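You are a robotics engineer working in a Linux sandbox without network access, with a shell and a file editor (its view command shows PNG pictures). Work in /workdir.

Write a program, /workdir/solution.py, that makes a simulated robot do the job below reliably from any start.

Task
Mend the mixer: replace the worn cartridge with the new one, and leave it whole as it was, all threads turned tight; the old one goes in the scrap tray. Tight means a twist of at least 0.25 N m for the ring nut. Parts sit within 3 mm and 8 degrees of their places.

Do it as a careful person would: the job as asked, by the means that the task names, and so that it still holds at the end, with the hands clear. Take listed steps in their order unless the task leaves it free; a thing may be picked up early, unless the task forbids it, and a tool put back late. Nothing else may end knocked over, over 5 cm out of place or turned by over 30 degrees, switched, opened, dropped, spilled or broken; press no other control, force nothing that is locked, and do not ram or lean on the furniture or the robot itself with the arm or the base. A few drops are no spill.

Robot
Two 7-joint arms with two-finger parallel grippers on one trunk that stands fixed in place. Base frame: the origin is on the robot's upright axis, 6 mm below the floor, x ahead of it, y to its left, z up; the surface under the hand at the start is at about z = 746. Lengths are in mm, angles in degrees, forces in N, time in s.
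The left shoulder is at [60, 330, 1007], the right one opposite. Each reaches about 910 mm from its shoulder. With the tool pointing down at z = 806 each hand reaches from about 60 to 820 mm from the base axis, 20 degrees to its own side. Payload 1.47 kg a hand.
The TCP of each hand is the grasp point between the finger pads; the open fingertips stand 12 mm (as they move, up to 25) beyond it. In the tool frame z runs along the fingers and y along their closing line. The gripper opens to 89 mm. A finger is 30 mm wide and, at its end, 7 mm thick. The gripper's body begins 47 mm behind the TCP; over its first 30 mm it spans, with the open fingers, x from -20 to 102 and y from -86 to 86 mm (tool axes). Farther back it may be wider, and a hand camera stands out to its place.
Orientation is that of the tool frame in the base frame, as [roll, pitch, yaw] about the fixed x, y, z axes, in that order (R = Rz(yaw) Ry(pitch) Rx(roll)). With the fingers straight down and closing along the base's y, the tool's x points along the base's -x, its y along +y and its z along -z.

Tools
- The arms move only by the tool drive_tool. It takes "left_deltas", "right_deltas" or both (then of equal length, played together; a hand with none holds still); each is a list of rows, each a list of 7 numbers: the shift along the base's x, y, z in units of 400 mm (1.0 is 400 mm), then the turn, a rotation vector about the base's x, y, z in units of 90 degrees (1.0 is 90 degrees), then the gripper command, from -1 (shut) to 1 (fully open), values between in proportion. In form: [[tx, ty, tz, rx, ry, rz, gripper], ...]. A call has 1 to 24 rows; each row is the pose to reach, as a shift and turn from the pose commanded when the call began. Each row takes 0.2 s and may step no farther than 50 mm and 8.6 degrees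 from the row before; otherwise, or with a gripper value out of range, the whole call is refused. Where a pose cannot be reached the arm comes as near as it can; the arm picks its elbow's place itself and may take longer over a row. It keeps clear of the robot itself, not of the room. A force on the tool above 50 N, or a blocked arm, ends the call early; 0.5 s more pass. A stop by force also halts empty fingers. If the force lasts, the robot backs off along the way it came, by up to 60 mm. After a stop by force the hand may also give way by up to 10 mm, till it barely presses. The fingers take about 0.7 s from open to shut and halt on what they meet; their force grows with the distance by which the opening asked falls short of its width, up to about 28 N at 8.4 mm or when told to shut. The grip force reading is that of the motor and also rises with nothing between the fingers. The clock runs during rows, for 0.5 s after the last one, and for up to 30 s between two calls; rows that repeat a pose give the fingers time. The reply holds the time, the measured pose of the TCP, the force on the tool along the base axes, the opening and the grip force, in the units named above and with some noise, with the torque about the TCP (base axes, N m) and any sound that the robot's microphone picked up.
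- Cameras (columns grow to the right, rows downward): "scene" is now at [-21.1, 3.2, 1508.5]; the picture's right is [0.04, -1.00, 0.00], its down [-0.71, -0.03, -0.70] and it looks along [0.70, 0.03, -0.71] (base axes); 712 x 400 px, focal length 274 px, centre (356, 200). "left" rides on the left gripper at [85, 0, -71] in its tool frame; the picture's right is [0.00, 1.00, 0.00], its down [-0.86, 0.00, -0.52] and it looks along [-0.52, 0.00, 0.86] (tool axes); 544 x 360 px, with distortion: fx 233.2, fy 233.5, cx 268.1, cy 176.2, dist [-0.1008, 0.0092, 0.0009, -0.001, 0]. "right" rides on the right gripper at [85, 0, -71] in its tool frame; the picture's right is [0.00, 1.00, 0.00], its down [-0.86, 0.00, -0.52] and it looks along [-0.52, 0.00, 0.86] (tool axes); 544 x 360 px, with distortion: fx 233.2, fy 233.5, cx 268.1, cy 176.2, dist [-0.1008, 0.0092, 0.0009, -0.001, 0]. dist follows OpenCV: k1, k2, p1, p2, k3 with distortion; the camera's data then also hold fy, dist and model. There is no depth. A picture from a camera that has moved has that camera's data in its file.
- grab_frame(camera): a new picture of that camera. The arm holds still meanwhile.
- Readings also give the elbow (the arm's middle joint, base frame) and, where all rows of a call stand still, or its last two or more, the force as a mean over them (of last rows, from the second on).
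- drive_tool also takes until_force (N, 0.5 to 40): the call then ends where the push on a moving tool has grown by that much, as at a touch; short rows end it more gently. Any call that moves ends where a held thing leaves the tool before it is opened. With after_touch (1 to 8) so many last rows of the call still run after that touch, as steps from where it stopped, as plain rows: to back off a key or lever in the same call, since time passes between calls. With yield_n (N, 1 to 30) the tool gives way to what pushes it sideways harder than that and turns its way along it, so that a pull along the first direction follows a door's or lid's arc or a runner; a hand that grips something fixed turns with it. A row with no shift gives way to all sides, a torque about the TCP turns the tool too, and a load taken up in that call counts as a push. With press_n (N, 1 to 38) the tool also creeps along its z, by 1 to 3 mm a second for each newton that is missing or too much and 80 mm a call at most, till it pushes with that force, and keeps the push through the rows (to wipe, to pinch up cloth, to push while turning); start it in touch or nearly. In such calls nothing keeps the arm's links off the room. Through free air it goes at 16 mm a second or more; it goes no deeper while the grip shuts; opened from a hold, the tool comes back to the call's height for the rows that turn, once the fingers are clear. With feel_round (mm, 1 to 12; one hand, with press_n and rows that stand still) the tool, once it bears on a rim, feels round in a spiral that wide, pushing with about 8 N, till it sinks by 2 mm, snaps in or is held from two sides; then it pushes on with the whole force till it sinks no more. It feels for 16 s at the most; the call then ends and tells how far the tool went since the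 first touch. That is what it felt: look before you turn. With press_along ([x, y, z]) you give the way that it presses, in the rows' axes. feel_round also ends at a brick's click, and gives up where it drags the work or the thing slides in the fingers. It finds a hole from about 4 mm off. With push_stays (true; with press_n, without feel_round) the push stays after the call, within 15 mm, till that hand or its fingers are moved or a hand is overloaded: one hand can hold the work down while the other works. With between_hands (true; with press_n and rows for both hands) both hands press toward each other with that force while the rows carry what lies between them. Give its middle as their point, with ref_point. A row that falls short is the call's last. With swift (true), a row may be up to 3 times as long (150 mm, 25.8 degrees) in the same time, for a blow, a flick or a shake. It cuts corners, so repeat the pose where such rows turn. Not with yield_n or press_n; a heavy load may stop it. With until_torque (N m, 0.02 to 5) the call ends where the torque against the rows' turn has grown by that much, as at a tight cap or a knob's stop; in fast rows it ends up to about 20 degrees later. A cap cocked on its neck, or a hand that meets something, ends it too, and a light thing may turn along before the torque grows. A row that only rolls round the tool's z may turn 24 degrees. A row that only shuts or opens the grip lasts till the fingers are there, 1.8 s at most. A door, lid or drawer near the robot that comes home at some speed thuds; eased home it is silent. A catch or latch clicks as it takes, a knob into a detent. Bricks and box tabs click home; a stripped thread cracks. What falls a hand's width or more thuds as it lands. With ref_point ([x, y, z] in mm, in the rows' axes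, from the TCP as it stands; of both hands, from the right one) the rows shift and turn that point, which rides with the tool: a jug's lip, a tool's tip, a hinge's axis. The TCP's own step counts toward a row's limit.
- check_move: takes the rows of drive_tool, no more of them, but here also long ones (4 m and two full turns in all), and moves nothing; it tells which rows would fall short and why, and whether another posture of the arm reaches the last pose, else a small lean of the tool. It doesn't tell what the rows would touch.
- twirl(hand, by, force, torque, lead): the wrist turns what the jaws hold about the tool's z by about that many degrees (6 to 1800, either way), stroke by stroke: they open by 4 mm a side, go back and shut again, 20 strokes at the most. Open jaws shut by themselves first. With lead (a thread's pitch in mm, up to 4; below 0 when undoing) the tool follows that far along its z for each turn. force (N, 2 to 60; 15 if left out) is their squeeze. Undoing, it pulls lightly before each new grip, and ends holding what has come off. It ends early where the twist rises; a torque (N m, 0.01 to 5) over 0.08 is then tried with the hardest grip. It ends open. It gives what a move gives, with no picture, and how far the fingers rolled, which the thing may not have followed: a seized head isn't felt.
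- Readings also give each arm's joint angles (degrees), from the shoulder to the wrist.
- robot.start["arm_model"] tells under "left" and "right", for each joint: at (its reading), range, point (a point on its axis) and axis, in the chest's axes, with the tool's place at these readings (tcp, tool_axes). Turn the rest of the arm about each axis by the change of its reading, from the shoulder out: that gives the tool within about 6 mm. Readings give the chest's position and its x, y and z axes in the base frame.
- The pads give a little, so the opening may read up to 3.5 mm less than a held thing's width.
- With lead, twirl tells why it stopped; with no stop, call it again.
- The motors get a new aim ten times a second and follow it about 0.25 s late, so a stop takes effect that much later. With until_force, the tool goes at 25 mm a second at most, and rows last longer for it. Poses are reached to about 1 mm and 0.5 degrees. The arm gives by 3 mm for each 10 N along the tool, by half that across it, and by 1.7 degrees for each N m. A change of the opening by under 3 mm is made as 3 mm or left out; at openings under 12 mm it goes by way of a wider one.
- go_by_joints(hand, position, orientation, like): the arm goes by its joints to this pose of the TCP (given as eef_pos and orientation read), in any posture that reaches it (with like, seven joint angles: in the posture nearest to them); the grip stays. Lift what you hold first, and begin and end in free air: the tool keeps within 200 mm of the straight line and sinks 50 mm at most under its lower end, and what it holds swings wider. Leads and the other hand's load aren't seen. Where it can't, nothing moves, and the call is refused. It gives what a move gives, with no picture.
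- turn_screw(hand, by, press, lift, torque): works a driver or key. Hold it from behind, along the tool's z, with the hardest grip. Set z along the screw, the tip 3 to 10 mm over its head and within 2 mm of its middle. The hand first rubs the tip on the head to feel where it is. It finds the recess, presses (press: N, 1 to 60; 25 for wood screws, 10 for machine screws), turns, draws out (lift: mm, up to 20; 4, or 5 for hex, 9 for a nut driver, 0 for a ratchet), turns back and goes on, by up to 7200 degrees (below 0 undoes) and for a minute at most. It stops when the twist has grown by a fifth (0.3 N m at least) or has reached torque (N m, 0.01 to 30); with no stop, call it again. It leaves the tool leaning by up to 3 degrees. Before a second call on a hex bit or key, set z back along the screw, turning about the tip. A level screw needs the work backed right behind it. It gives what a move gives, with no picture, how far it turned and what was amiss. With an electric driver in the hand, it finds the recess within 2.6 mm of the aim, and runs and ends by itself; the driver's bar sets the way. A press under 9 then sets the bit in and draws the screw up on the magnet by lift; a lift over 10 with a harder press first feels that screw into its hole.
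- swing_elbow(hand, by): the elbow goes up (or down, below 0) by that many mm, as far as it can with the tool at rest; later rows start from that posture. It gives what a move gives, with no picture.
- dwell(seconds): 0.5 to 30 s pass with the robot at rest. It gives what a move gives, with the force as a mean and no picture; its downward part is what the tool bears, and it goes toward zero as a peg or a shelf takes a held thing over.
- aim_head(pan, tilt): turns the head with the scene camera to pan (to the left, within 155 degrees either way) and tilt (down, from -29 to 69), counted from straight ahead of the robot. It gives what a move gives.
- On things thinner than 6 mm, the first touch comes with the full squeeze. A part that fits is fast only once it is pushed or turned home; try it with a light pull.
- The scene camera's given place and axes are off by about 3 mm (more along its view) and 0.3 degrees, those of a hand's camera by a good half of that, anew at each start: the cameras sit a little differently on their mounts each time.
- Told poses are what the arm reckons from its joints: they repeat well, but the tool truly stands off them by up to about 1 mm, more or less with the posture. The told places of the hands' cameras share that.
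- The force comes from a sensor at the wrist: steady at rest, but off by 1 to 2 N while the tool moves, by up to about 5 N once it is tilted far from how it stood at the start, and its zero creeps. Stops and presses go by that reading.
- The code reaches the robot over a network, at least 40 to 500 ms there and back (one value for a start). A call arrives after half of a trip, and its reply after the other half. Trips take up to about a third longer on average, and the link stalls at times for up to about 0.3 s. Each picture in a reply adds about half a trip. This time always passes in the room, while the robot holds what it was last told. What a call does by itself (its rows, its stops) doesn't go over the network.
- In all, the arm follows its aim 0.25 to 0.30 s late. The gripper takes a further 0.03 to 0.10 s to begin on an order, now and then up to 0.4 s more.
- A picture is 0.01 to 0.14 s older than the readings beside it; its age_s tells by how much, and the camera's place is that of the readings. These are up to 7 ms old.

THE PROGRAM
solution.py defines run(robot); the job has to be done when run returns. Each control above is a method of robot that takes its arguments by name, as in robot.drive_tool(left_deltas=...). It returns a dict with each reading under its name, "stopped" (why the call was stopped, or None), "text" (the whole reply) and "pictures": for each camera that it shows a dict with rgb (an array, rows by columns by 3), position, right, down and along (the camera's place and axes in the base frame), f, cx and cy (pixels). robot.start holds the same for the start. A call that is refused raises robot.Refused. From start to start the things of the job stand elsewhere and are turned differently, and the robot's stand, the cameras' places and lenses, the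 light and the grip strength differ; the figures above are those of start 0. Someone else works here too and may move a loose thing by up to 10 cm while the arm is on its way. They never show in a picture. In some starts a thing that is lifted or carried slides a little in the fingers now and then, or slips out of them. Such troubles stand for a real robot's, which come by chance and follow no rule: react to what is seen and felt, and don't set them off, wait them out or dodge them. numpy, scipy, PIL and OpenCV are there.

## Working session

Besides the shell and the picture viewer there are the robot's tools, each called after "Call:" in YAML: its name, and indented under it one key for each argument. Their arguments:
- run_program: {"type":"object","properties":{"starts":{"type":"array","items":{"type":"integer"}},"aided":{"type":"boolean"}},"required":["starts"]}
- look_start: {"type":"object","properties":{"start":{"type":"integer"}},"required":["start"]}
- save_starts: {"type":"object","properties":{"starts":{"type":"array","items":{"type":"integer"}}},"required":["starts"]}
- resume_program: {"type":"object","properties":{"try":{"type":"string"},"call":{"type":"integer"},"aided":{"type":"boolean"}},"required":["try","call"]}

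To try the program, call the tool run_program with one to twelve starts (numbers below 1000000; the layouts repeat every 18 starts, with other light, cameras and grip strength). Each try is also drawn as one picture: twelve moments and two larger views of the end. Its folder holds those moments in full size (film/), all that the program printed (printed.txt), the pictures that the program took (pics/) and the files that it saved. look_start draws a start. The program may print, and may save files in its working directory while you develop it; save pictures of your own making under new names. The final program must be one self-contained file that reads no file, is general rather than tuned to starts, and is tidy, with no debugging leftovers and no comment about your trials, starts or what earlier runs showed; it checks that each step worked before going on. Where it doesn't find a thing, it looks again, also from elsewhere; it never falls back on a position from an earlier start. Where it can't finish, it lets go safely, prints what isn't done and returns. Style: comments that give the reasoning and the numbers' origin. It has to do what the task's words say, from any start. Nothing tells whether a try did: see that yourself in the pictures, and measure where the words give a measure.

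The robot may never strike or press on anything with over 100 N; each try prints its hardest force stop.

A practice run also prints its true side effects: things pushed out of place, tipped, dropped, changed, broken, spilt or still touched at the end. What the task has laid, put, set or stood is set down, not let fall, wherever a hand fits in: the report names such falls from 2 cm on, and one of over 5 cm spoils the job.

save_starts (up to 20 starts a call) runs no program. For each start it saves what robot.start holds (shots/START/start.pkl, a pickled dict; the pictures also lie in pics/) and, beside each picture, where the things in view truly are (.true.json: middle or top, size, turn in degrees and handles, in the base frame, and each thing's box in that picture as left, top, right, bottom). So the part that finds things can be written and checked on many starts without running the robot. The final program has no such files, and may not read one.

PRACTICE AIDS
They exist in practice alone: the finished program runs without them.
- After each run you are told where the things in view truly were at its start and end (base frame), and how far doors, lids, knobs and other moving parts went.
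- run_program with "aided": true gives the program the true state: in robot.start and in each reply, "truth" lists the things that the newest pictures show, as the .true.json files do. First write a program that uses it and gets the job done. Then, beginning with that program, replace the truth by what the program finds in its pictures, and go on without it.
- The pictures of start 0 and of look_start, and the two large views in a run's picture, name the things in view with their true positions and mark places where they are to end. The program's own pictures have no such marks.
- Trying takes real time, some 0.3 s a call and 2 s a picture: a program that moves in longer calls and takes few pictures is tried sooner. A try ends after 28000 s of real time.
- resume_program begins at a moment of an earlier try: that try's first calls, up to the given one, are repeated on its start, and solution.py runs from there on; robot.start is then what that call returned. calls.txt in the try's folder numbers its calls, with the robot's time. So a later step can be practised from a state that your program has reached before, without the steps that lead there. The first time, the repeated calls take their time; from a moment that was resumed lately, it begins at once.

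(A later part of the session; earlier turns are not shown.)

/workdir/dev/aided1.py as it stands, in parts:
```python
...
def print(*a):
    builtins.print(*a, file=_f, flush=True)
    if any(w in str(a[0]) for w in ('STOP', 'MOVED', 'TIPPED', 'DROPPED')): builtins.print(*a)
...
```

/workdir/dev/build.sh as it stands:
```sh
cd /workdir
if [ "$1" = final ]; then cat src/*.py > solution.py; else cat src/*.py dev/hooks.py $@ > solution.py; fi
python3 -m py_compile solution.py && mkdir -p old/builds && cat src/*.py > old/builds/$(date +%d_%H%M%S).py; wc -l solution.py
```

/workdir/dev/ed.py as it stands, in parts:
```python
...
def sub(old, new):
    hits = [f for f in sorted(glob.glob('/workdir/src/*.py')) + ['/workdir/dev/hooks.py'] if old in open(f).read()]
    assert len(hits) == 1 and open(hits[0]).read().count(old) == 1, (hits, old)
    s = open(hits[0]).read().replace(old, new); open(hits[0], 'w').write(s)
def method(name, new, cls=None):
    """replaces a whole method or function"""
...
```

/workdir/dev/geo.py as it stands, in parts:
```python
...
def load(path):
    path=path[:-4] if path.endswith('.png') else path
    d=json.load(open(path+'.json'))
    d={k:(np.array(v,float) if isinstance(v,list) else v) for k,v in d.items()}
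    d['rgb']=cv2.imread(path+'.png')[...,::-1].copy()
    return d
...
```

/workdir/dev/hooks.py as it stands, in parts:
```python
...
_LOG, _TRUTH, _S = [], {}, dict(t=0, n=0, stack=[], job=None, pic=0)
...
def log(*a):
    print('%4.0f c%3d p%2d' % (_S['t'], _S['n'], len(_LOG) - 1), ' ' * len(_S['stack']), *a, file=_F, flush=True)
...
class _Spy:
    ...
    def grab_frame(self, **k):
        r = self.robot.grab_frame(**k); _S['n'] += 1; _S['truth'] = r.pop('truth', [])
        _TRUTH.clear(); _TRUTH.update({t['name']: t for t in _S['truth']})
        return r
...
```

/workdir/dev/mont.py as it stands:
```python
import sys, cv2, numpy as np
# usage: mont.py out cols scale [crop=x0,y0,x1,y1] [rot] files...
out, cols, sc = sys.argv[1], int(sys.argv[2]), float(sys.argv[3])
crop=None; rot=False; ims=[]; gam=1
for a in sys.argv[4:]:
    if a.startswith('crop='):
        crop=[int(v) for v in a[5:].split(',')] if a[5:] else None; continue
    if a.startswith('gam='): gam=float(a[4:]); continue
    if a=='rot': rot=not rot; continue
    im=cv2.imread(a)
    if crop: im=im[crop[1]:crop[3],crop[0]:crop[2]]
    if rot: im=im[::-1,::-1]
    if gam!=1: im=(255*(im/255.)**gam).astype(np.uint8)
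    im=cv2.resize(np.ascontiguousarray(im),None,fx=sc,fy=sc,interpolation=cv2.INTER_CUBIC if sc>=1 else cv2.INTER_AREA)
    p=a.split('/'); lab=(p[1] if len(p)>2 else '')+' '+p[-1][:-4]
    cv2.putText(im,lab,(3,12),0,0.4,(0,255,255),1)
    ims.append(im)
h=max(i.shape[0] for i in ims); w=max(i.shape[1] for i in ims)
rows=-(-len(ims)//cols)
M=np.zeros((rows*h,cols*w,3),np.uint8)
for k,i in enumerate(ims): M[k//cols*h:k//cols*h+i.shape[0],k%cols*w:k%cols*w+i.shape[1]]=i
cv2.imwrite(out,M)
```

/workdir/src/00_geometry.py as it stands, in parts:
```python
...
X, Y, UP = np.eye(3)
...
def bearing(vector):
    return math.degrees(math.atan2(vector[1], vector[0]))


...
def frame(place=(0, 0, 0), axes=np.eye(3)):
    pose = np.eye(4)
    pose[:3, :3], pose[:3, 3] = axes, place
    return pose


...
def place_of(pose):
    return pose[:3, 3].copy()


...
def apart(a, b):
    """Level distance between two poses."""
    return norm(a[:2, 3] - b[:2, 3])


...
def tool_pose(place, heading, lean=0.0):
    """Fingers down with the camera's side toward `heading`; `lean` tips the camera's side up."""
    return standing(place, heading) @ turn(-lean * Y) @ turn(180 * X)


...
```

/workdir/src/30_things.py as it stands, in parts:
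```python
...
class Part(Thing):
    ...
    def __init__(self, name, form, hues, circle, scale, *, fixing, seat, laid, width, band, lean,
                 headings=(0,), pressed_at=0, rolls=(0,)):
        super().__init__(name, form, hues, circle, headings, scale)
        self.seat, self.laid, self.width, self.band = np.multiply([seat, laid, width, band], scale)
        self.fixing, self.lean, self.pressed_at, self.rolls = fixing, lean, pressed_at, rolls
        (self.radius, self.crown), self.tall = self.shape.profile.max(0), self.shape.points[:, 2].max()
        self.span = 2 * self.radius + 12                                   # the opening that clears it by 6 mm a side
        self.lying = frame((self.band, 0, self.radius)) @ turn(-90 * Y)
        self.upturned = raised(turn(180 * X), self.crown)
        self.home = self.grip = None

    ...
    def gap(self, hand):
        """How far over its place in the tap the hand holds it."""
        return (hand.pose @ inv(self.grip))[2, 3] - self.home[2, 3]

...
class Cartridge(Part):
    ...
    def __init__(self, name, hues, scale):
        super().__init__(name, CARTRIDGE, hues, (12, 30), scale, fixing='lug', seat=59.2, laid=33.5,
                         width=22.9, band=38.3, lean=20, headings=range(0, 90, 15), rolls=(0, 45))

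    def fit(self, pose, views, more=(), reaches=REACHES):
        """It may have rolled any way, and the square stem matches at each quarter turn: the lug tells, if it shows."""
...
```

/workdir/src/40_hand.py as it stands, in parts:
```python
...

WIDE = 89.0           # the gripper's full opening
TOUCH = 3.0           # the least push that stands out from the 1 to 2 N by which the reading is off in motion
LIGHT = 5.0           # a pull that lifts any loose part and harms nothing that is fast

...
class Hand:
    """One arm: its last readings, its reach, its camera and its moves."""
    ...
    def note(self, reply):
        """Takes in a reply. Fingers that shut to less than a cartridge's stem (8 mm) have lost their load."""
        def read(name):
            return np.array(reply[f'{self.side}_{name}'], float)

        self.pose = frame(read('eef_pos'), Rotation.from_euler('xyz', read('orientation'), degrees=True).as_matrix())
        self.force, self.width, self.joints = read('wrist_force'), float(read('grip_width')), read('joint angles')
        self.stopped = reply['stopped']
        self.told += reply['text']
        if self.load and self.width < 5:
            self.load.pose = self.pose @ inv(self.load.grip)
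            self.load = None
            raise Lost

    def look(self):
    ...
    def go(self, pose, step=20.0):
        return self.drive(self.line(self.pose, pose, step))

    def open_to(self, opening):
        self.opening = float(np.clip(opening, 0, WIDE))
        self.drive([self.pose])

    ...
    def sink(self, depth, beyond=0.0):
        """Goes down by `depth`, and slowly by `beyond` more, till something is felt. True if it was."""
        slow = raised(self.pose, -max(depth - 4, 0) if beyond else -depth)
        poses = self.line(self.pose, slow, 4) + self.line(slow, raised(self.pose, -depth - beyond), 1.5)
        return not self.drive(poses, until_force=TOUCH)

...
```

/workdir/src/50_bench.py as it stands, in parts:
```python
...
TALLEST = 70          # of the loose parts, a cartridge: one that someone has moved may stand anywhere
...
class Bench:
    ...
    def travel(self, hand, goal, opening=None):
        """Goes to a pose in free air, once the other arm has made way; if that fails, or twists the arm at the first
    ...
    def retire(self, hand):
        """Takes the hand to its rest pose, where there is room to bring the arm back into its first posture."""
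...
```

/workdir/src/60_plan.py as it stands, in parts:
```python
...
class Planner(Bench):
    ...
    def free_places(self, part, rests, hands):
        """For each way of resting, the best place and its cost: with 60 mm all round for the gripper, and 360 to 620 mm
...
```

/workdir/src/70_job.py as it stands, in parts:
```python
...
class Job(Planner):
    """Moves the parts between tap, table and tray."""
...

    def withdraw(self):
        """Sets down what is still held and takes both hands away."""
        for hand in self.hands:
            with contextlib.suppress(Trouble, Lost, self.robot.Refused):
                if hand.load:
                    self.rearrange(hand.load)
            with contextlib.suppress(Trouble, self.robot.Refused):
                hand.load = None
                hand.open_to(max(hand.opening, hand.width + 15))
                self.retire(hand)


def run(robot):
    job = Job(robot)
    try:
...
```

View /workdir/runs/075_start415/film.png

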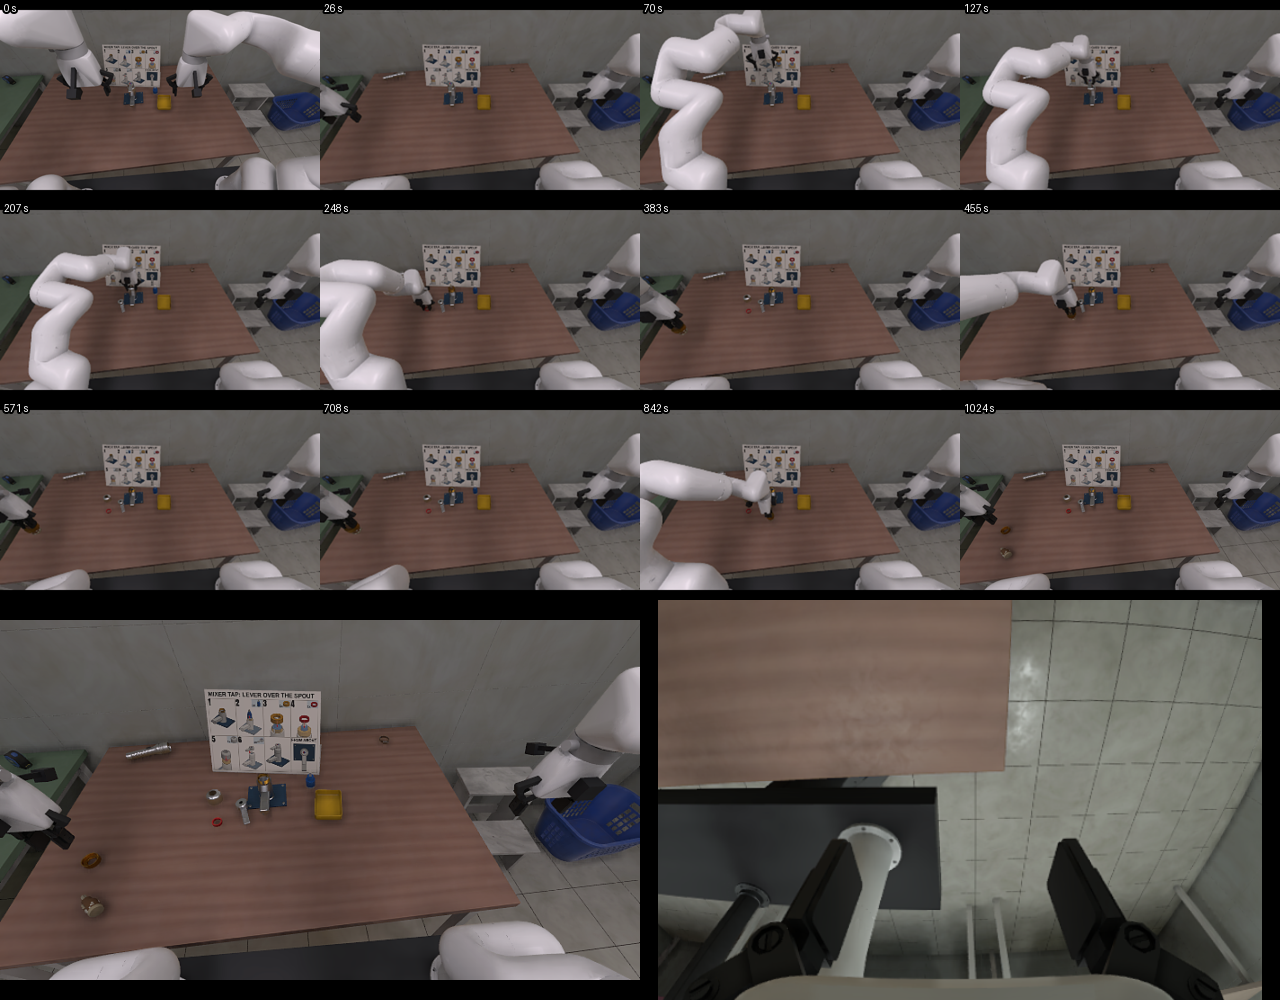

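```bash
cd /workdir && ls runs/075_start415/film; cat dev/mkresume.py; cat dev/hooks.py; python3 - <<'EOF'
from PIL import Image
import glob
fs=sorted(glob.glob('runs/075_start415/film/*'))
print([Image.open(f).size for f in fs])
EOF
```

```text
00_0s.png
01_26s.png
02_70s.png
03_127s.png
04_207s.png
05_248s.png
06_383s.png
07_455s.png
08_571s.png
09_708s.png
10_842s.png
11_1024s.png
"""mkresume.py RUN k PART [n]: state of picture k of a logged run -> dev/resume.py, which finds PART and brings it to the tap"""
from cover import *
import base64, zlib
d=runs(sys.argv[1])[0]; L=session(d); j,T=job_of(d); e=L[int(sys.argv[2])]
told={x['side']:(inv(frame(x['place'],np.array(x['axes'])))@camera_pose(load(x['file']))).tolist() for x in L[:6]}
S=dict(known=j.table.known.tolist(),level=e['level'],scale=e['scale'],poses=e['poses'],told={k:v.tolist() for k,v in TOLD.items()},mount={x['side']:x['mount'].tolist() for x in L[:6]},shoulder={h.side:h.shoulder.tolist() for h in j.hands})
open('resume.py','w').write(f'''

import base64, zlib
_ST = json.loads(zlib.decompress(base64.b64decode({base64.b64encode(zlib.compress(json.dumps(S).encode()))!r})))
def _run(robot):
    st = robot.start; st['arm_model'] = {{s: dict(point=[np.subtract(p, st['chest position'])]) for s, p in _ST['shoulder'].items()}}
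    st['pictures'] = {{s: dict(position=X, right=X, down=Y, along=UP) for s in ('left', 'right')}}
    j = _S['job'] = Job(robot); s = _S['scale'] = _ST['scale']; j.table.level, j.table.known, j.fitter = _ST['level'], np.uint8(_ST['known']), j.hands[1]
    for h in j.hands: h.told_mount, h.mount = np.array(_ST['told'][h.side]), np.array(_ST['mount'][h.side])
    j.tap = Thing('tap', TAP, SLATE, (48, 4), (), s); T = {{t.name: t for t in (j.tap, j.tray, *make_parts(s))}}
    for n, t in T.items():
        t.pose = np.array(_ST['poses'][n]); j.table.things.append(t)
        if isinstance(t, Part): t.home = raised(j.tap.pose, t.seat)
    for h in j.hands: h.spout = moved(j.tap.pose, Shape(**SPOUT, scale=s).points)
    p = T[{sys.argv[3]!r}]; j.find(p)
    for _ in range({(sys.argv[4:] or [5])[0]}):
        if j.advance(p, 'tap'): break
_po2 = Job.shove_out
def _po3(self, part):
    b = min(self.shoves(part), key=lambda p: p.cost, default=None)
    if b: log('PUSH', round(b.cost), b.hand.side, round(b.opening), _ps(b.start), place_of(b.end) - place_of(b.start))
    return _po2(self, part)
Job.shove_out = _po3
''')


# ================= dev hooks (logging only)
import json, time, functools, traceback
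np.set_printoptions(suppress=True, precision=1, linewidth=200)
_LOG, _TRUTH, _S = [], {}, dict(t=0, n=0, stack=[], job=None, pic=0)
_F, _J = open('log.txt', 'w'), open('log.joints', 'w')
_NAMES = {'lever': 'tap lever', 'dome': 'dome cover', 'stop ring': 'hot stop ring'}
def log(*a):
    print('%4.0f c%3d p%2d' % (_S['t'], _S['n'], len(_LOG) - 1), ' ' * len(_S['stack']), *a, file=_F, flush=True)
def _ps(P):
    return 'None' if P is None else '%s h%.1f t%.1f' % (place_of(P), heading_of(P), tilt_of(P))
def _err(thing, P):
    t = _TRUTH.get(_NAMES.get(thing.name, thing.name))
    if not t or P is None: return ''
    pts = thing.shape.points; c = moved(P, (pts.min(0) + pts.max(0)) / 2 + (0.7 * UP if thing.name == 'lever' else 0))
    return 'ERR %s yaw %.1f truetilt %s' % (c - t['centre'], wrap(heading_of(P) - t['yaw'] + 90), t.get('tilt'))
def _wrap(cls, name, after=None):
    f = getattr(cls, name)
    @functools.wraps(f)
    def g(self, *a, **k):
        _S['stack'].append(name + ''.join(' ' + x.name for x in a if isinstance(x, Thing))); t0 = time.process_time()
        if isinstance(self, Bench): _S['job'] = self
        try:
            r = f(self, *a, **k)
        except Exception as e:
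            log(_S['stack'].pop(), 'RAISED', repr(e)); raise
        dt = time.process_time() - t0
        tag = _S['stack'].pop()
        log(tag, after(self, r, *a, **k) if after else r, '(%.0fs cpu)' % dt if dt > 4 else '')
        return r
    setattr(cls, name, g)
_note, _look = Hand.note, Hand.look
def _n(self, reply):
    _S['t'] = reply['t']; _S['n'] += 1 if 'arm_model' not in reply else 0
    extra = [l for l in reply['text'].split('\n') if l and not l.startswith(('left_', 'right_', 'chest', 'head', 't:'))]
    extra = [l for l in extra if 'as much as was asked' not in l and 'joints allow' not in l and 'so far' not in l]
    if extra and _S['n']: log('  said:', ' | '.join(extra)[:170])
    _S['gf'] = reply[self.side + '_gripper_force']
    _note(self, reply)
    w = self.wrist(self.pose); print(_S['n'], self.side, *place_of(self.pose).round(), round(180 - tilt_of(self.pose)), '|', *self.joints.round(), '|', *np.round([w.side, w.bend, w.roll * self.sign, self.spare_reach(self.pose)]), file=_J, flush=True)
    if self.joints[3] < 30: log('  ELBOW', self.joints, round(self.spare_reach(self.pose), 1))
Hand.note = _n
class _Spy:
    def __init__(self, robot): self.robot = robot
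    def __getattr__(self, k): return getattr(self.robot, k)
    def grab_frame(self, **k):
        r = self.robot.grab_frame(**k); _S['n'] += 1; _S['truth'] = r.pop('truth', [])
        _TRUTH.clear(); _TRUTH.update({t['name']: t for t in _S['truth']})
        return r
def _l(self):
    v = _look(self); j = _S['job']
    _LOG.append(dict(tag='/'.join(_S['stack'][2:] or _S['stack']), side=self.side, place=place_of(self.pose).tolist(), axes=self.pose[:3, :3].tolist(), width=self.width, truth=_S['truth'], call=_S['n'],
                     load=self.load and self.load.name, grip=self.load and self.load.grip.tolist(), level=j.table.level, scale=_S.get('scale'),
                     poses={t.name: t.pose.tolist() for t in j.table.things if t.pose is not None}))
    return v
Hand.look = _l
def _mv(self, r, part, *a, **k):
    if not r: return None
    g = r.grip
    return '%s cost %.0f side %.0f lean %.0f -> %s' % (r.hand.side, r.cost, heading_of(g), math.degrees(math.atan2(g[2, 0], -g[2, 2])), _ps(r.target))
def _tap(self, r, *a):
    _S['scale'] = r
    return '%s %s true %s' % (r, self.tap and _ps(self.tap.pose), _TRUTH.get('dome cover', {}).get('centre'))
def _gap(self):
    return ' gap %.1f' % ((self.pose @ inv(self.load.grip))[2, 3] - (self.load.home[2, 3] if apart(self.pose, self.load.home) < 30 else _S['job'].table.level)) if self.load else ''
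_reg = Job.regard
def _r(self, part, view):
    _S['old'] = part.grip
    return _reg(self, part, view)
Job.regard = _r
_wrap(Bench, 'survey', lambda *a: ''); _wrap(Bench, 'measure_tap', _tap)
for _k in ('find', 'check'): _wrap(Bench, _k, lambda s, r, t, *a: '%s m%.2f %s %s' % (r, _S.get('match', 0), _ps(t.pose), _err(t, t.pose)))
_tf = Thing.fit
def _f(self, *a, **k):
    r = _tf(self, *a, **k); _S['fits'] = (_S.get('fits', []) + [r])[-1500:]
    return r
Thing.fit = _f
def _setp(self, p):
    self._p = p
    for q, m in _S.get('fits', []):
        if q is p: _S['match'] = m
Thing.pose = property(lambda self: self._p, _setp)
_wrap(Job, 'plan', _mv)
_sc = Shape.scores
def _scs(self, pose, view, shifts):
    r = _sc(self, pose, view, shifts)
    if _S['stack'] and _S['stack'][-1].startswith('seated'):
        k = r.argmax(); log('   rise %.2f score %.0f next %.0f' % (shifts[k, 2], r[k], r[np.abs(shifts[:, 2] - shifts[k, 2]) > 2.5].max()))
    return r
Shape.scores = _scs
_sf = Shape.fit
def _sff(self, *a, **k):
    r = _sf(self, *a, **k)
    if _S['stack'] and _S['stack'][-1].startswith('hand_over'): log('   hand_over sees', place_of(r[0]) - place_of(a[0]), 'm%.2f' % r[1])
    _S['sm'] = (_S.get('sm', []) + [r[1]])[-5:]
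    return r
Shape.fit = _sff
_wrap(Bench, 'sightings', lambda s, r, t, *a: ' '.join('%.2f:%d,%d,%d:t%d' % (m, *place_of(P), tilt_of(P)) for P, m in r[:5]))
_wrap(Bench, 'confirm'); _wrap(StopRing, 'read_face', lambda s, r, v: 'DROPPED-FACE %s m%.2f %s %s' % (r, _S['fits'][-1][1], _ps(s.pose), _err(s, s.pose)))
_wrap(Job, 'regard', lambda s, r, p, v: 'm%.2f d%s rot%s %s' % (max(_S['sm']), place_of(inv(p.grip)) - place_of(inv(_S['old'])), rotvec_of(inv(p.grip) @ _S['old']), _err(p, v.tool @ inv(p.grip))))
_wrap(Job, 'grasp', lambda s, r, p, h: '%s dw %.1f F %s' % (r, h.width - p.width, _S['gf']))
for _k in 'bring advance pick_up set_down take_off unscrew slide_on fasten push_in tighten press_home seated hand_over shove_out make_room rearrange inspect'.split():
    if hasattr(Job, _k): _wrap(Job, _k)
_se = Hand.settle
def _sett(self, pose, *a):
    r = _se(self, pose, *a)
    if self.stopped or not r: log('  settle blocked', r, place_of(pose) - place_of(self.pose), self.force - self.idle_force)
    return r
Hand.settle = _sett
_wrap(Hand, 'sink', lambda s, r, *a: '%s%s' % (r, _gap(s)))
_st = Hand.strain
def _s(self, way, limit, done):
    _S['tr'] = []
    def d(g, l):
        _S['tr'].append((g, l, norm((self.force - self.idle_force)[:2]))); return done(g, l)
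    return _st(self, way, limit, d)
Hand.strain = _s
_wrap(Hand, 'strain', lambda s, r, w, *a: '%+d %s n%d gone %.1f peak %.1f side %.1f%s' % (w, r, len(_S['tr']), _S['tr'][-1][0], *np.max(_S['tr'], 0)[1:], _gap(s)))
_run = run
def run(robot):
    try:
        _run(_Spy(robot))
    except Exception:
        log(traceback.format_exc()); raise
    finally:
        log('END cpu %.0f' % time.process_time())
        json.dump(_LOG, open('log.json', 'w'))
[(640, 400), (640, 400), (640, 400), (640, 400), (640, 400), (640, 400), (640, 400), (640, 400), (640, 400), (640, 400), (640, 400), (640, 400)]
```

```bash
cd /workdir && python3 dev/mont.py pics/m.png 2 1.3 runs/075_start415/pics/084_left.png runs/075_start415/pics/098_left.png runs/075_start415/pics/103_left.png runs/075_start415/pics/079_left.png
```

```text
(no output)
```

```bash
cd /workdir && python3 - <<'EOF'
from PIL import Image
d='runs/075_start415/film/'
ims=[Image.open(d+'06_383s.png').crop((0,150,200,300)),Image.open(d+'07_455s.png').crop((130,100,330,250)),Image.open(d+'10_842s.png').crop((150,100,350,250)),Image.open(d+'11_1024s.png').crop((170,110,370,260))]
M=Image.new('RGB',(1200,900))
for i,m in enumerate(ims): M.paste(m.resize((600,450),Image.LANCZOS),(i%2*600,i//2*450))
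M.save('pics/m.png')
EOF
cat > dev/resume.py <<'EOF'

def run(robot):
    print(robot.start['text'])
    r = robot.grab_frame(camera='left')
    r = robot.grab_frame(camera='scene')
    print(r.get('truth'))
EOF
sh dev/build.sh dev/resume.py
```

```text
1855 solution.py
```

View /workdir/pics/m.png

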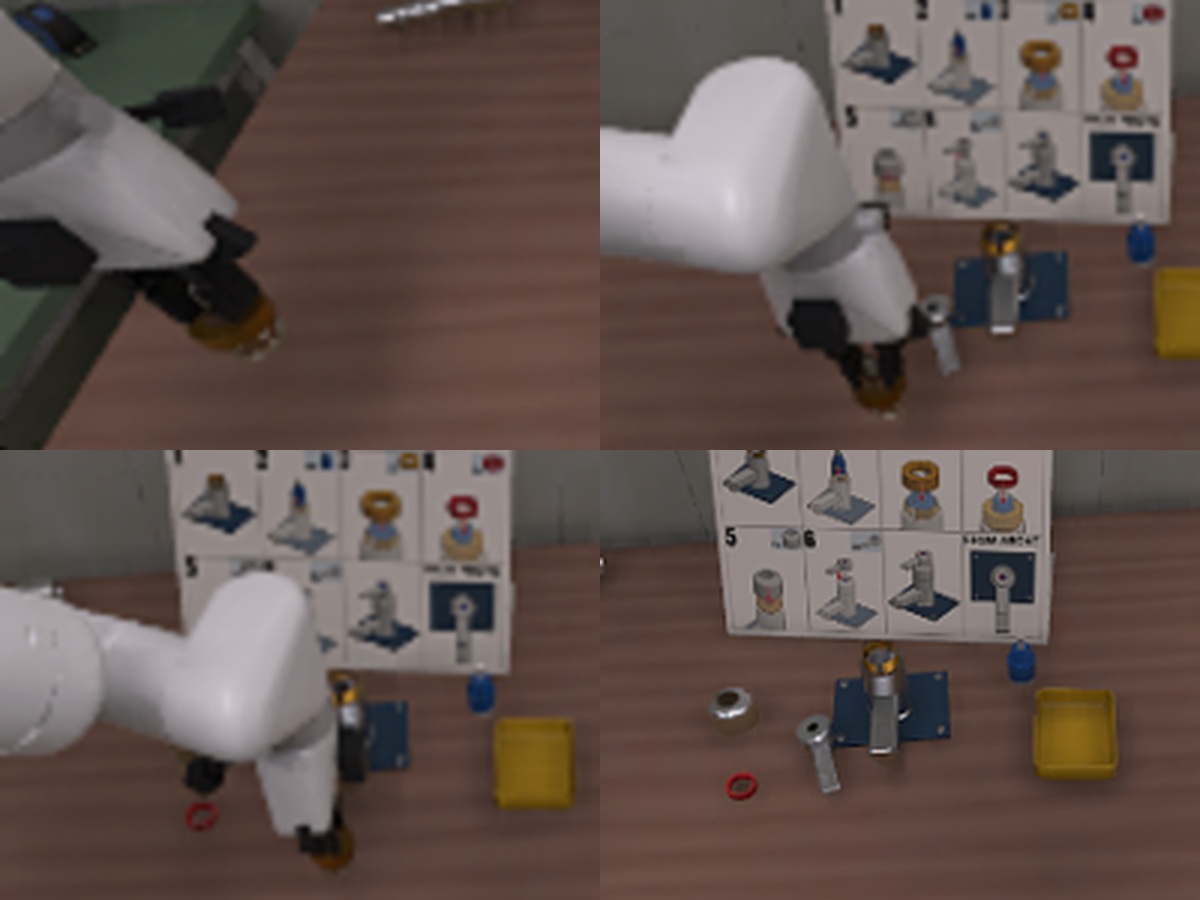

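Call:
resume_program:
  try: "075_start415"
  call: 109
  aided: true

```text
start 415: the program ran to its end; ended at 378 s after 2 calls; force stops 0; side effects: mx worn is still touched; picture: runs/076_start415/film.png
truly, at the start (base frame, mm): new cartridge middle [722.0, -26.0, 779.0], turned 88.0 degrees; dome cover middle [680.0, 137.0, 844.0], turned -88.0 degrees; tap lever middle [649.0, 136.0, 878.0], turned -88.0 degrees; scrap top [611.0, -83.0, 746.0], turned -5.0 degrees; scrap tray middle [611.0, -83.0, 756.0], turned -5.0 degrees
truly, at the end (base frame, mm): new cartridge middle [722.0, -26.0, 779.0], turned 88.0 degrees; hot stop ring middle [572.0, 301.0, 746.0], turned -89.0 degrees; ring nut middle [475.0, 298.0, 777.0], turned 91.0 degrees; dome cover middle [679.0, 326.0, 760.0], turned -92.0 degrees; tap lever middle [604.0, 213.0, 757.0], turned 104.0 degrees; worn cartridge middle [477.0, 299.0, 779.0], turned 111.0 degrees; scrap top [611.0, -83.0, 746.0], turned -5.0 degrees; scrap tray middle [611.0, -83.0, 756.0], turned -5.0 degrees; leaflet middle [902.0, 136.0, 878.0], turned -97.0 degrees
t: 377.5
left_eef_pos: [476.2, 298.9, 813.6]
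left_orientation: [-179.9, -1.3, -8.4]
left_wrist_force: [-6.2, 0.1, 35.4]
left_wrist_torque: [-0.05, 0.26, 0.01]
left_grip_width: 24.0
left_gripper_force: 28.1
left_joint angles: [17.1, 4.9, -12.7, 140.2, 1.9, 33.8, -5.6]
left_elbow: [135.9, 319.0, 1295.0]
right_eef_pos: [319.6, -499.9, 1049.6]
right_orientation: [-179.9, -0.4, -0.1]
right_wrist_force: [-0.2, 0.6, -0.3]
right_wrist_torque: [-0.08, -0.03, 0.01]
right_grip_width: 88.8
right_gripper_force: 0.0
right_joint angles: [-0.1, -37.5, -24.3, 133.1, -14.4, 81.8, -17.7]
right_elbow: [-80.1, -351.0, 1269.1]
left joints allow a turn about the tool's z of: [170.0, -220.0]
chest position: [-0.8, -0.4, 1006.8]
chest axes: [[1.0, 0.0, 0.0007], [0.0, 1.0, 0.0003], [-0.0007, -0.0003, 1.0]]
head pan, tilt: [-4.5, 48.3]
[{'name': 'new cartridge', 'centre': [722.0, -26.0, 779.0], 'size': [35.0, 38.0, 74.0], 'yaw': 88.0, 'tilt': 0, 'foot_top_z': [742.0, 816.0]}, {'name': 'hot stop ring', 'centre': [572.0, 301.0, 746.0], 'size': [33.0, 33.0, 8.0], 'yaw': -89.0, 'tilt': 0, 'foot_top_z': [742.0, 750.0]}, {'name': 'ring nut', 'centre': [475.0, 298.0, 777.0], 'size': [46.0, 46.0, 15.0], 'yaw': 91.0, 'tilt': 0, 'foot_top_z': [770.0, 785.0]}, {'name': 'dome cover', 'centre': [679.0, 326.0, 760.0], 'size': [52.0, 52.0, 36.0], 'yaw': -92.0, 'tilt': 0, 'foot_top_z': [742.0, 779.0]}, {'name': 'tap lever', 'centre': [604.0, 213.0, 757.0], 'size': [42.0, 104.0, 30.0], 'yaw': 104.0, 'tilt': 168, 'foot_top_z': [736.0, 778.0]}, {'name': 'worn cartridge', 'centre': [477.0, 299.0, 779.0], 'size': [35.0, 38.0, 74.0], 'yaw': 111.0, 'tilt': 0, 'foot_top_z': [742.0, 816.0]}, {'name': 'scrap', 'top': [611.0, -83.0, 746.0], 'size': [117.0, 88.0], 'yaw': -5.0}, {'name': 'scrap tray', 'centre': [611.0, -83.0, 756.0], 'size': [122.0, 94.0, 27.0], 'yaw':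 -5.0, 'tilt': 0, 'foot_top_z': [742.0, 770.0]}, {'name': 'leaflet', 'centre': [902.0, 136.0, 878.0], 'size': [429.0, 197.0, 271.0], 'yaw': -97.0, 'tilt': 0, 'foot_top_z': [742.0, 1013.0]}]
```

```bash
cd /workdir && cat > dev/resume.py <<'EOF'

def run(robot):
    print('\n'.join(l for l in robot.start['text'].split('\n') if not l.startswith(('right','chest','head','left_j','left_el'))), robot.start['stopped'])
    r = robot.grab_frame(camera='left')
EOF
sh dev/build.sh dev/resume.py
```

```text
1853 solution.py
```

Call:
resume_program:
  try: "075_start415"
  call: 101
  aided: true

```text
start 415: the program ran to its end; ended at 362 s after 1 calls; force stops 0; side effects: mx nut is still touched; picture: runs/077_start415/film.png
truly, at the start (base frame, mm): new cartridge middle [722.0, -26.0, 779.0], turned 88.0 degrees; dome cover middle [680.0, 137.0, 844.0], turned -88.0 degrees; tap lever middle [649.0, 136.0, 878.0], turned -88.0 degrees; scrap top [611.0, -83.0, 746.0], turned -5.0 degrees; scrap tray middle [611.0, -83.0, 756.0], turned -5.0 degrees
truly, at the end (base frame, mm): new cartridge middle [722.0, -26.0, 779.0], turned 88.0 degrees; hot stop ring middle [572.0, 301.0, 746.0], turned -89.0 degrees; ring nut middle [679.0, 137.0, 849.0], turned -108.0 degrees; dome cover middle [679.0, 326.0, 760.0], turned -92.0 degrees; tap lever middle [604.0, 213.0, 757.0], turned 104.0 degrees; worn cartridge middle [679.0, 137.0, 842.0], turned -88.0 degrees; scrap top [611.0, -83.0, 746.0], turned -5.0 degrees; leaflet middle [902.0, 136.0, 878.0], turned -97.0 degrees; scrap tray middle [611.0, -83.0, 756.0], turned -5.0 degrees
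t: 361.2
left_eef_pos: [678.5, 138.7, 870.1]
left_orientation: [-179.2, 0.6, 152.2]
left_wrist_force: [0.2, 0.2, -0.1]
left_wrist_torque: [-0.03, 0.04, 0.0]
left_grip_width: 47.2
left_gripper_force: 27.8
fingers rolled: -170.0
strokes: 2
stopped: it has come off its thread and is still held it has come off its thread and is still held
```

Call:
resume_program:
  try: "075_start415"
  call: 104
  aided: true

```text
start 415: the program ran to its end; ended at 365 s after 1 calls; force stops 0; side effects: mx nut is still touched; picture: runs/078_start415/film.png
truly, at the start (base frame, mm): new cartridge middle [722.0, -26.0, 779.0], turned 88.0 degrees; dome cover middle [680.0, 137.0, 844.0], turned -88.0 degrees; tap lever middle [649.0, 136.0, 878.0], turned -88.0 degrees; scrap top [611.0, -83.0, 746.0], turned -5.0 degrees; scrap tray middle [611.0, -83.0, 756.0], turned -5.0 degrees
truly, at the end (base frame, mm): new cartridge middle [722.0, -26.0, 779.0], turned 88.0 degrees; hot stop ring middle [572.0, 301.0, 746.0], turned -89.0 degrees; ring nut middle [679.0, 137.0, 855.0], turned -108.0 degrees; dome cover middle [679.0, 326.0, 760.0], turned -92.0 degrees; tap lever middle [604.0, 213.0, 757.0], turned 104.0 degrees; worn cartridge middle [679.0, 137.0, 842.0], turned -88.0 degrees; scrap top [611.0, -83.0, 746.0], turned -5.0 degrees; leaflet middle [902.0, 136.0, 878.0], turned -97.0 degrees; scrap tray middle [611.0, -83.0, 756.0], turned -5.0 degrees
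t: 364.4
left_eef_pos: [678.4, 138.9, 875.6]
left_orientation: [-179.2, 0.6, 152.2]
left_wrist_force: [0.2, 0.5, 0.0]
left_wrist_torque: [-0.07, 0.04, 0.0]
left_grip_width: 47.2
left_gripper_force: 27.8
left joints allow a turn about the tool's z of: [360.0, -20.0] None
```

Call:
resume_program:
  try: "075_start415"
  call: 105
  aided: true

```text
start 415: the program ran to its end; ended at 366 s after 1 calls; force stops 0; side effects: mx nut is still touched; picture: runs/079_start415/film.png
truly, at the start (base frame, mm): new cartridge middle [722.0, -26.0, 779.0], turned 88.0 degrees; dome cover middle [680.0, 137.0, 844.0], turned -88.0 degrees; tap lever middle [649.0, 136.0, 878.0], turned -88.0 degrees; scrap top [611.0, -83.0, 746.0], turned -5.0 degrees; scrap tray middle [611.0, -83.0, 756.0], turned -5.0 degrees
truly, at the end (base frame, mm): new cartridge middle [722.0, -26.0, 779.0], turned 88.0 degrees; hot stop ring middle [572.0, 301.0, 746.0], turned -89.0 degrees; ring nut middle [679.0, 137.0, 855.0], turned -108.0 degrees; dome cover middle [679.0, 326.0, 760.0], turned -92.0 degrees; tap lever middle [604.0, 213.0, 757.0], turned 104.0 degrees; worn cartridge middle [679.0, 137.0, 842.0], turned -88.0 degrees; scrap top [611.0, -83.0, 746.0], turned -5.0 degrees; leaflet middle [902.0, 136.0, 878.0], turned -97.0 degrees; scrap tray middle [611.0, -83.0, 756.0], turned -5.0 degrees
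t: 365.3
left_eef_pos: [678.4, 138.9, 875.8]
left_orientation: [-179.2, 0.6, 152.2]
left_wrist_force: [0.3, 0.4, -0.2]
left_mean force: [0.29, 0.52, -0.01]
left_wrist_torque: [-0.06, 0.06, 0.0]
left_grip_width: 47.2
left_gripper_force: 27.6
left joints allow a turn about the tool's z of: [360.0, -20.0] None
```

Call:
resume_program:
  try: "075_start415"
  call: 106
  aided: true

```text
start 415: the program ran to its end; ended at 367 s after 1 calls; force stops 0; side effects: mx nut is still touched; picture: runs/080_start415/film.png
truly, at the start (base frame, mm): new cartridge middle [722.0, -26.0, 779.0], turned 88.0 degrees; dome cover middle [680.0, 137.0, 844.0], turned -88.0 degrees; tap lever middle [649.0, 136.0, 878.0], turned -88.0 degrees; scrap top [611.0, -83.0, 746.0], turned -5.0 degrees; scrap tray middle [611.0, -83.0, 756.0], turned -5.0 degrees
truly, at the end (base frame, mm): new cartridge middle [722.0, -26.0, 779.0], turned 88.0 degrees; hot stop ring middle [572.0, 301.0, 746.0], turned -89.0 degrees; ring nut middle [679.0, 137.0, 856.0], turned -108.0 degrees; dome cover middle [679.0, 326.0, 760.0], turned -92.0 degrees; tap lever middle [604.0, 213.0, 757.0], turned 104.0 degrees; worn cartridge middle [679.0, 137.0, 842.0], turned -88.0 degrees; scrap top [611.0, -83.0, 746.0], turned -5.0 degrees; leaflet middle [902.0, 136.0, 878.0], turned -97.0 degrees; scrap tray middle [611.0, -83.0, 756.0], turned -5.0 degrees
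t: 366.2
left_eef_pos: [678.3, 138.9, 877.2]
left_orientation: [-179.2, 0.6, 152.2]
left_wrist_force: [0.4, 0.3, 0.4]
left_wrist_torque: [-0.04, 0.07, -0.01]
left_grip_width: 47.2
left_gripper_force: 27.8
left joints allow a turn about the tool's z of: [360.0, -20.0] None
```

```bash
cd /workdir && ls data | head -5; grep -h "left the tool" data/*/log.txt runs/*/log.txt 2>/dev/null | cut -c20-220 | sed 's/^ *//' | sed 's/[0-9.]\+/N/g' | sort | uniq -c | sort -rn | head; grep -h " grasp " data/*/log.txt 2>/dev/null | awk '{for(i=1;i<=NF;i++) if($i=="grasp") n=$(i+1); for(i=1;i<=NF;i++) if($i=="dw") print n, $(i-1), int($(i+1)+100.5)-100}' | sort | uniq -c | awk '$3=="True"' | sort -k2,2 -k4,4n | awk '{printf "%s %s:%s; ", $2,$4,$1}'
```

```text
021_start0
022_start108
022_start109
022_start110
022_start111
    130 said: stopped in row N (left hand): the held thing left the tool; the commanded pose is now the measured one
     92 said: heard: thud | stopped in row N (left hand): the held thing left the tool; the commanded pose is now the measured one
     12 said: stopped in row N (right hand): the held thing left the tool; the commanded pose is now the measured one
      6 said: heard: thud | stopped in row N (right hand): the held thing left the tool; the commanded pose is now the measured one
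      1 [N N N] F [N N N ] w N gf N stopped in row N (left hand): the held thing left the tool; the commanded pose is now the measured one
      1 [N N  N ] F [ N  N -N] w N gf N heard: thud | stopped in row N (left hand): the held thing left the tool; the commanded pose is now the measured one
      1 N  N N] F [ N -N -N] w N gf N stops so far: N | stopped in row N (left hand): the held thing left the tool; the commanded pose is now the measured one
dome 0:174; dome 1:324; lever -1:69; lever 0:393; lever 1:35; lever 2:2; new -1:26; new 0:195; new 1:2; new 10:13; new 11:6; new 12:1; new 13:1; new 14:1; ring -1:1; ring 0:192; ring 1:182; stop 0:81; stop 1:369; stop 2:11; worn -1:29; worn 0:201; worn 1:1; worn 6:1; worn 10:9; worn 11:3; worn 12:2; worn 13:2; 
```

Call:
resume_program:
  try: "075_start415"
  call: 107
  aided: true

```text
start 415: the program ran to its end; ended at 368 s after 1 calls; force stops 0; side effects: mx nut is still touched; picture: runs/081_start415/film.png
truly, at the start (base frame, mm): new cartridge middle [722.0, -26.0, 779.0], turned 88.0 degrees; dome cover middle [680.0, 137.0, 844.0], turned -88.0 degrees; tap lever middle [649.0, 136.0, 878.0], turned -88.0 degrees; scrap top [611.0, -83.0, 746.0], turned -5.0 degrees; scrap tray middle [611.0, -83.0, 756.0], turned -5.0 degrees
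truly, at the end (base frame, mm): new cartridge middle [722.0, -26.0, 779.0], turned 88.0 degrees; hot stop ring middle [572.0, 301.0, 746.0], turned -89.0 degrees; ring nut middle [680.0, 137.0, 892.0], turned -108.0 degrees; dome cover middle [679.0, 326.0, 760.0], turned -92.0 degrees; tap lever middle [604.0, 213.0, 757.0], turned 104.0 degrees; worn cartridge middle [679.0, 137.0, 842.0], turned -88.0 degrees; scrap top [611.0, -83.0, 746.0], turned -5.0 degrees; leaflet middle [902.0, 136.0, 878.0], turned -97.0 degrees; scrap tray middle [611.0, -83.0, 756.0], turned -5.0 degrees
t: 368.0
left_eef_pos: [678.9, 138.8, 912.5]
left_orientation: [-179.2, 0.5, 152.2]
left_wrist_force: [0.7, 0.3, -0.2]
left_wrist_torque: [-0.04, 0.12, 0.0]
left_grip_width: 47.2
left_gripper_force: 27.8
left joints allow a turn about the tool's z of: [360.0, -20.0] None
```

```bash
cd /workdir && cat dev/drops2.py dev/cfg.py; cat dev/ed.py; cat src/00_geometry.py | sed -n 1,60p
```

```text
# ================= random drops in any carrying row (dev only)
import random, os
random.seed(os.urandom(8))
_drive = Hand.drive
def _dr(self, poses, **options):
    top = _S['stack'][-1] if _S['stack'] else ''
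    if self.load and len(poses) > 3 and not top.startswith(('strain', 'push_in', 'hand_over')) and 'press_n' not in options and _S.get('left', 0) > 0:
        _S['left'] -= len(poses) * (0.3 if options else 1)
        if _S['left'] <= 0:
            k = random.randint(1, len(poses) - 2); part = self.load
            if not _drive(self, poses[:k], **options): return False
            self.opening = self.width + random.uniform(4, 8)
            try: _drive(self, poses[k:k + 2])
            except Lost: pass
            part.pose, self.load = self.pose @ inv(part.grip), None
            log('DROPPED', top, _ps(part.pose), 'from tap %.0f' % apart(part.pose, part.home))
            self.open_to(self.opening)
            raise Lost
    return _drive(self, poses, **options)
Hand.drive = _dr
_bring = Job.bring
def _b(self, part, goal):
    _S['left'] = random.uniform(0.1, ROWS) if random.random() < CHANCE[goal] else 0
    return _bring(self, part, goal)
Job.bring = _b
ROWS, CHANCE = 30, dict(table=0.3, tray=0.4, tap=0.45)
import glob
def sub(old, new):
    hits = [f for f in sorted(glob.glob('/workdir/src/*.py')) + ['/workdir/dev/hooks.py'] if old in open(f).read()]
    assert len(hits) == 1 and open(hits[0]).read().count(old) == 1, (hits, old)
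    s = open(hits[0]).read().replace(old, new); open(hits[0], 'w').write(s)
def method(name, new, cls=None):
    """replaces a whole method or function"""
    import re
    for f in sorted(glob.glob('/workdir/src/*.py')):
        s = open(f).read(); k = s.find('class ' + cls) if cls else 0
        if k < 0: continue
        m = re.search(r'^( *)def ' + name + r'\(.*?\n(?:(?:\1 .*)?\n)*', s[k:], re.M)
        if m:
            old = m.group(0).rstrip('\n')
            open(f, 'w').write(s[:k] + s[k:].replace(old, new.strip('\n'), 1)); return
    raise KeyError(name)
"""Replaces the worn cartridge of a mixer tap.

Lever, dome, stop ring and ring nut come off and are parked on the table, the worn cartridge goes into the scrap
tray, the new one into the tap, and the four parts go back. Every thing is found by laying its outline over the hand
cameras' pictures: on the table before it is gripped, in the fingers before it is put anywhere, and once more after
it is let go. A part that has fallen or been moved is looked for, stood up if need be, and taken again.

Lengths are in mm, angles in degrees, forces in N; poses are 4 x 4 matrices.
"""
import collections
import contextlib
import itertools
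import math
from functools import cache, cached_property

import cv2
import numpy as np
from numpy.linalg import inv, norm
from scipy.linalg import expm
from scipy.spatial.distance import cdist
from scipy.spatial.transform import Rotation

X, Y, UP = np.eye(3)
SIDES = (-1, 1)


class Trouble(Exception):
    """A step failed and the program knows no way on."""


class Unreachable(Trouble):
    """An arm doesn't get to a pose; another one may do."""


class Lost(Exception):
    """The carried part has left the fingers."""


# ------------------------------------------------------------------------------------------------------------ geometry

def wrap(angle):
    return (angle + 180.0) % 360.0 - 180.0


def excess(values, low, high):
    return np.abs(values - np.clip(values, low, high))


def bearing(vector):
    return math.degrees(math.atan2(vector[1], vector[0]))


def at(xy, z):
    return np.array([xy[0], xy[1], z], float)


def frame(place=(0, 0, 0), axes=np.eye(3)):
    pose = np.eye(4)
    pose[:3, :3], pose[:3, 3] = axes, place
    return pose
```

```bash
cd /workdir && cp -r src old/src_075 && cd dev && python3 - <<'EOF'
from ed import *
sub('''        """Takes in a reply. Fingers that shut to less than a cartridge's stem (8 mm) have lost their load."""''',
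'''        """Takes in a reply. Fingers that have lost their load shut farther, and at the tap they may then have the
        cartridge instead, which they let go."""''')
sub('''        if self.load and self.width < 5:
            self.load.pose = self.pose @ inv(self.load.grip)
            self.load = None
            raise Lost
''','''        if self.load and self.width < self.load.thinnest:
            self.load.pose = self.pose @ inv(self.load.grip)
            self.load = None
            if self.width > SHUT:
                self.open_to(self.width + 8)
            raise Lost
''')
sub('''WIDE = 89.0           # the gripper's full opening
''','''WIDE = 89.0           # the gripper's full opening
SHUT = 5.0            # an opening that holds nothing: less than a cartridge's stem (8 mm)
''')
sub('''        self.lying = frame((self.band, 0, self.radius))''','''        self.thinnest = 0.8 * self.width                                   # the least at which it can still be held
        self.lying = frame((self.band, 0, self.radius))''')
sub('''                         width=22.9, band=38.3, lean=20, headings=range(0, 90, 15), rolls=(0, 45))
''','''                         width=22.9, band=38.3, lean=20, headings=range(0, 90, 15), rolls=(0, 45))
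        self.thinnest = SHUT                                               # it may hang on by its stem
''')
method('withdraw','''
    def withdraw(self):
        """Lowers what is still held onto free table, by feel alone, and takes both hands away."""
        for hand in self.hands:
            with contextlib.suppress(Trouble, Lost, self.robot.Refused):
                if hand.load:
                    place = place_of(self.free_places(hand.load, [np.eye(4)], [hand])[0][1])
                    self.travel(hand, tool_pose(place + 2 * TALLEST * UP, bearing(place - hand.shoulder)))
                    hand.sink(2 * TALLEST)
            with contextlib.suppress(Trouble, self.robot.Refused):
                hand.load = None
                hand.open_to(max(hand.opening, hand.width + 15))
                self.retire(hand)
''')
EOF
cd ..; awk 'length>120' src/*.py
cat > dev/drops3.py <<'EOF'

# ================= slips at the tap with the fingers shutting afterwards (dev only)
import random, os
random.seed(os.urandom(8))
_drive = Hand.drive
def _dr(self, poses, **options):
    part, g = self.load, _S.get('slipgap')
    if part and g is not None and 'press_n' not in options and apart(self.pose, part.home) < 20 and self.opening == 0:
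        gaps = [(p @ inv(part.grip))[2, 3] - part.home[2, 3] for p in [self.pose] + poses]
        ks = [k for k in range(1, len(gaps)) if (gaps[k - 1] - g) * (gaps[k] - g) < 0]
        if ks:
            _S['slipgap'] = None
            if not _drive(self, poses[:ks[0]], **options): return False
            self.opening = self.width + 5; _drive(self, [self.pose])
            log('DROPPED', part.name, 'gap %.0f' % part.gap(self))
            self.opening = 0
            try: _drive(self, [self.pose])
            finally: log('  DROPPED width after', self.width, self.opening)
            return False
    return _drive(self, poses, **options)
Hand.drive = _dr
_bring = Job.bring
def _b(self, part, goal):
    lo, hi = {'ring nut': (12, 38), 'stop ring': (2, 28), 'dome': (6, 45), 'lever': (6, 14)}.get(part.name, (8, 34))
    _S['slipgap'] = random.uniform(lo, hi) if random.random() < (0.8 if part.name == 'ring nut' else 0.4) else None
    return _bring(self, part, goal)
Job.bring = _b
EOF
sh dev/build.sh dev/drops3.py
```

```text
1884 solution.py
```

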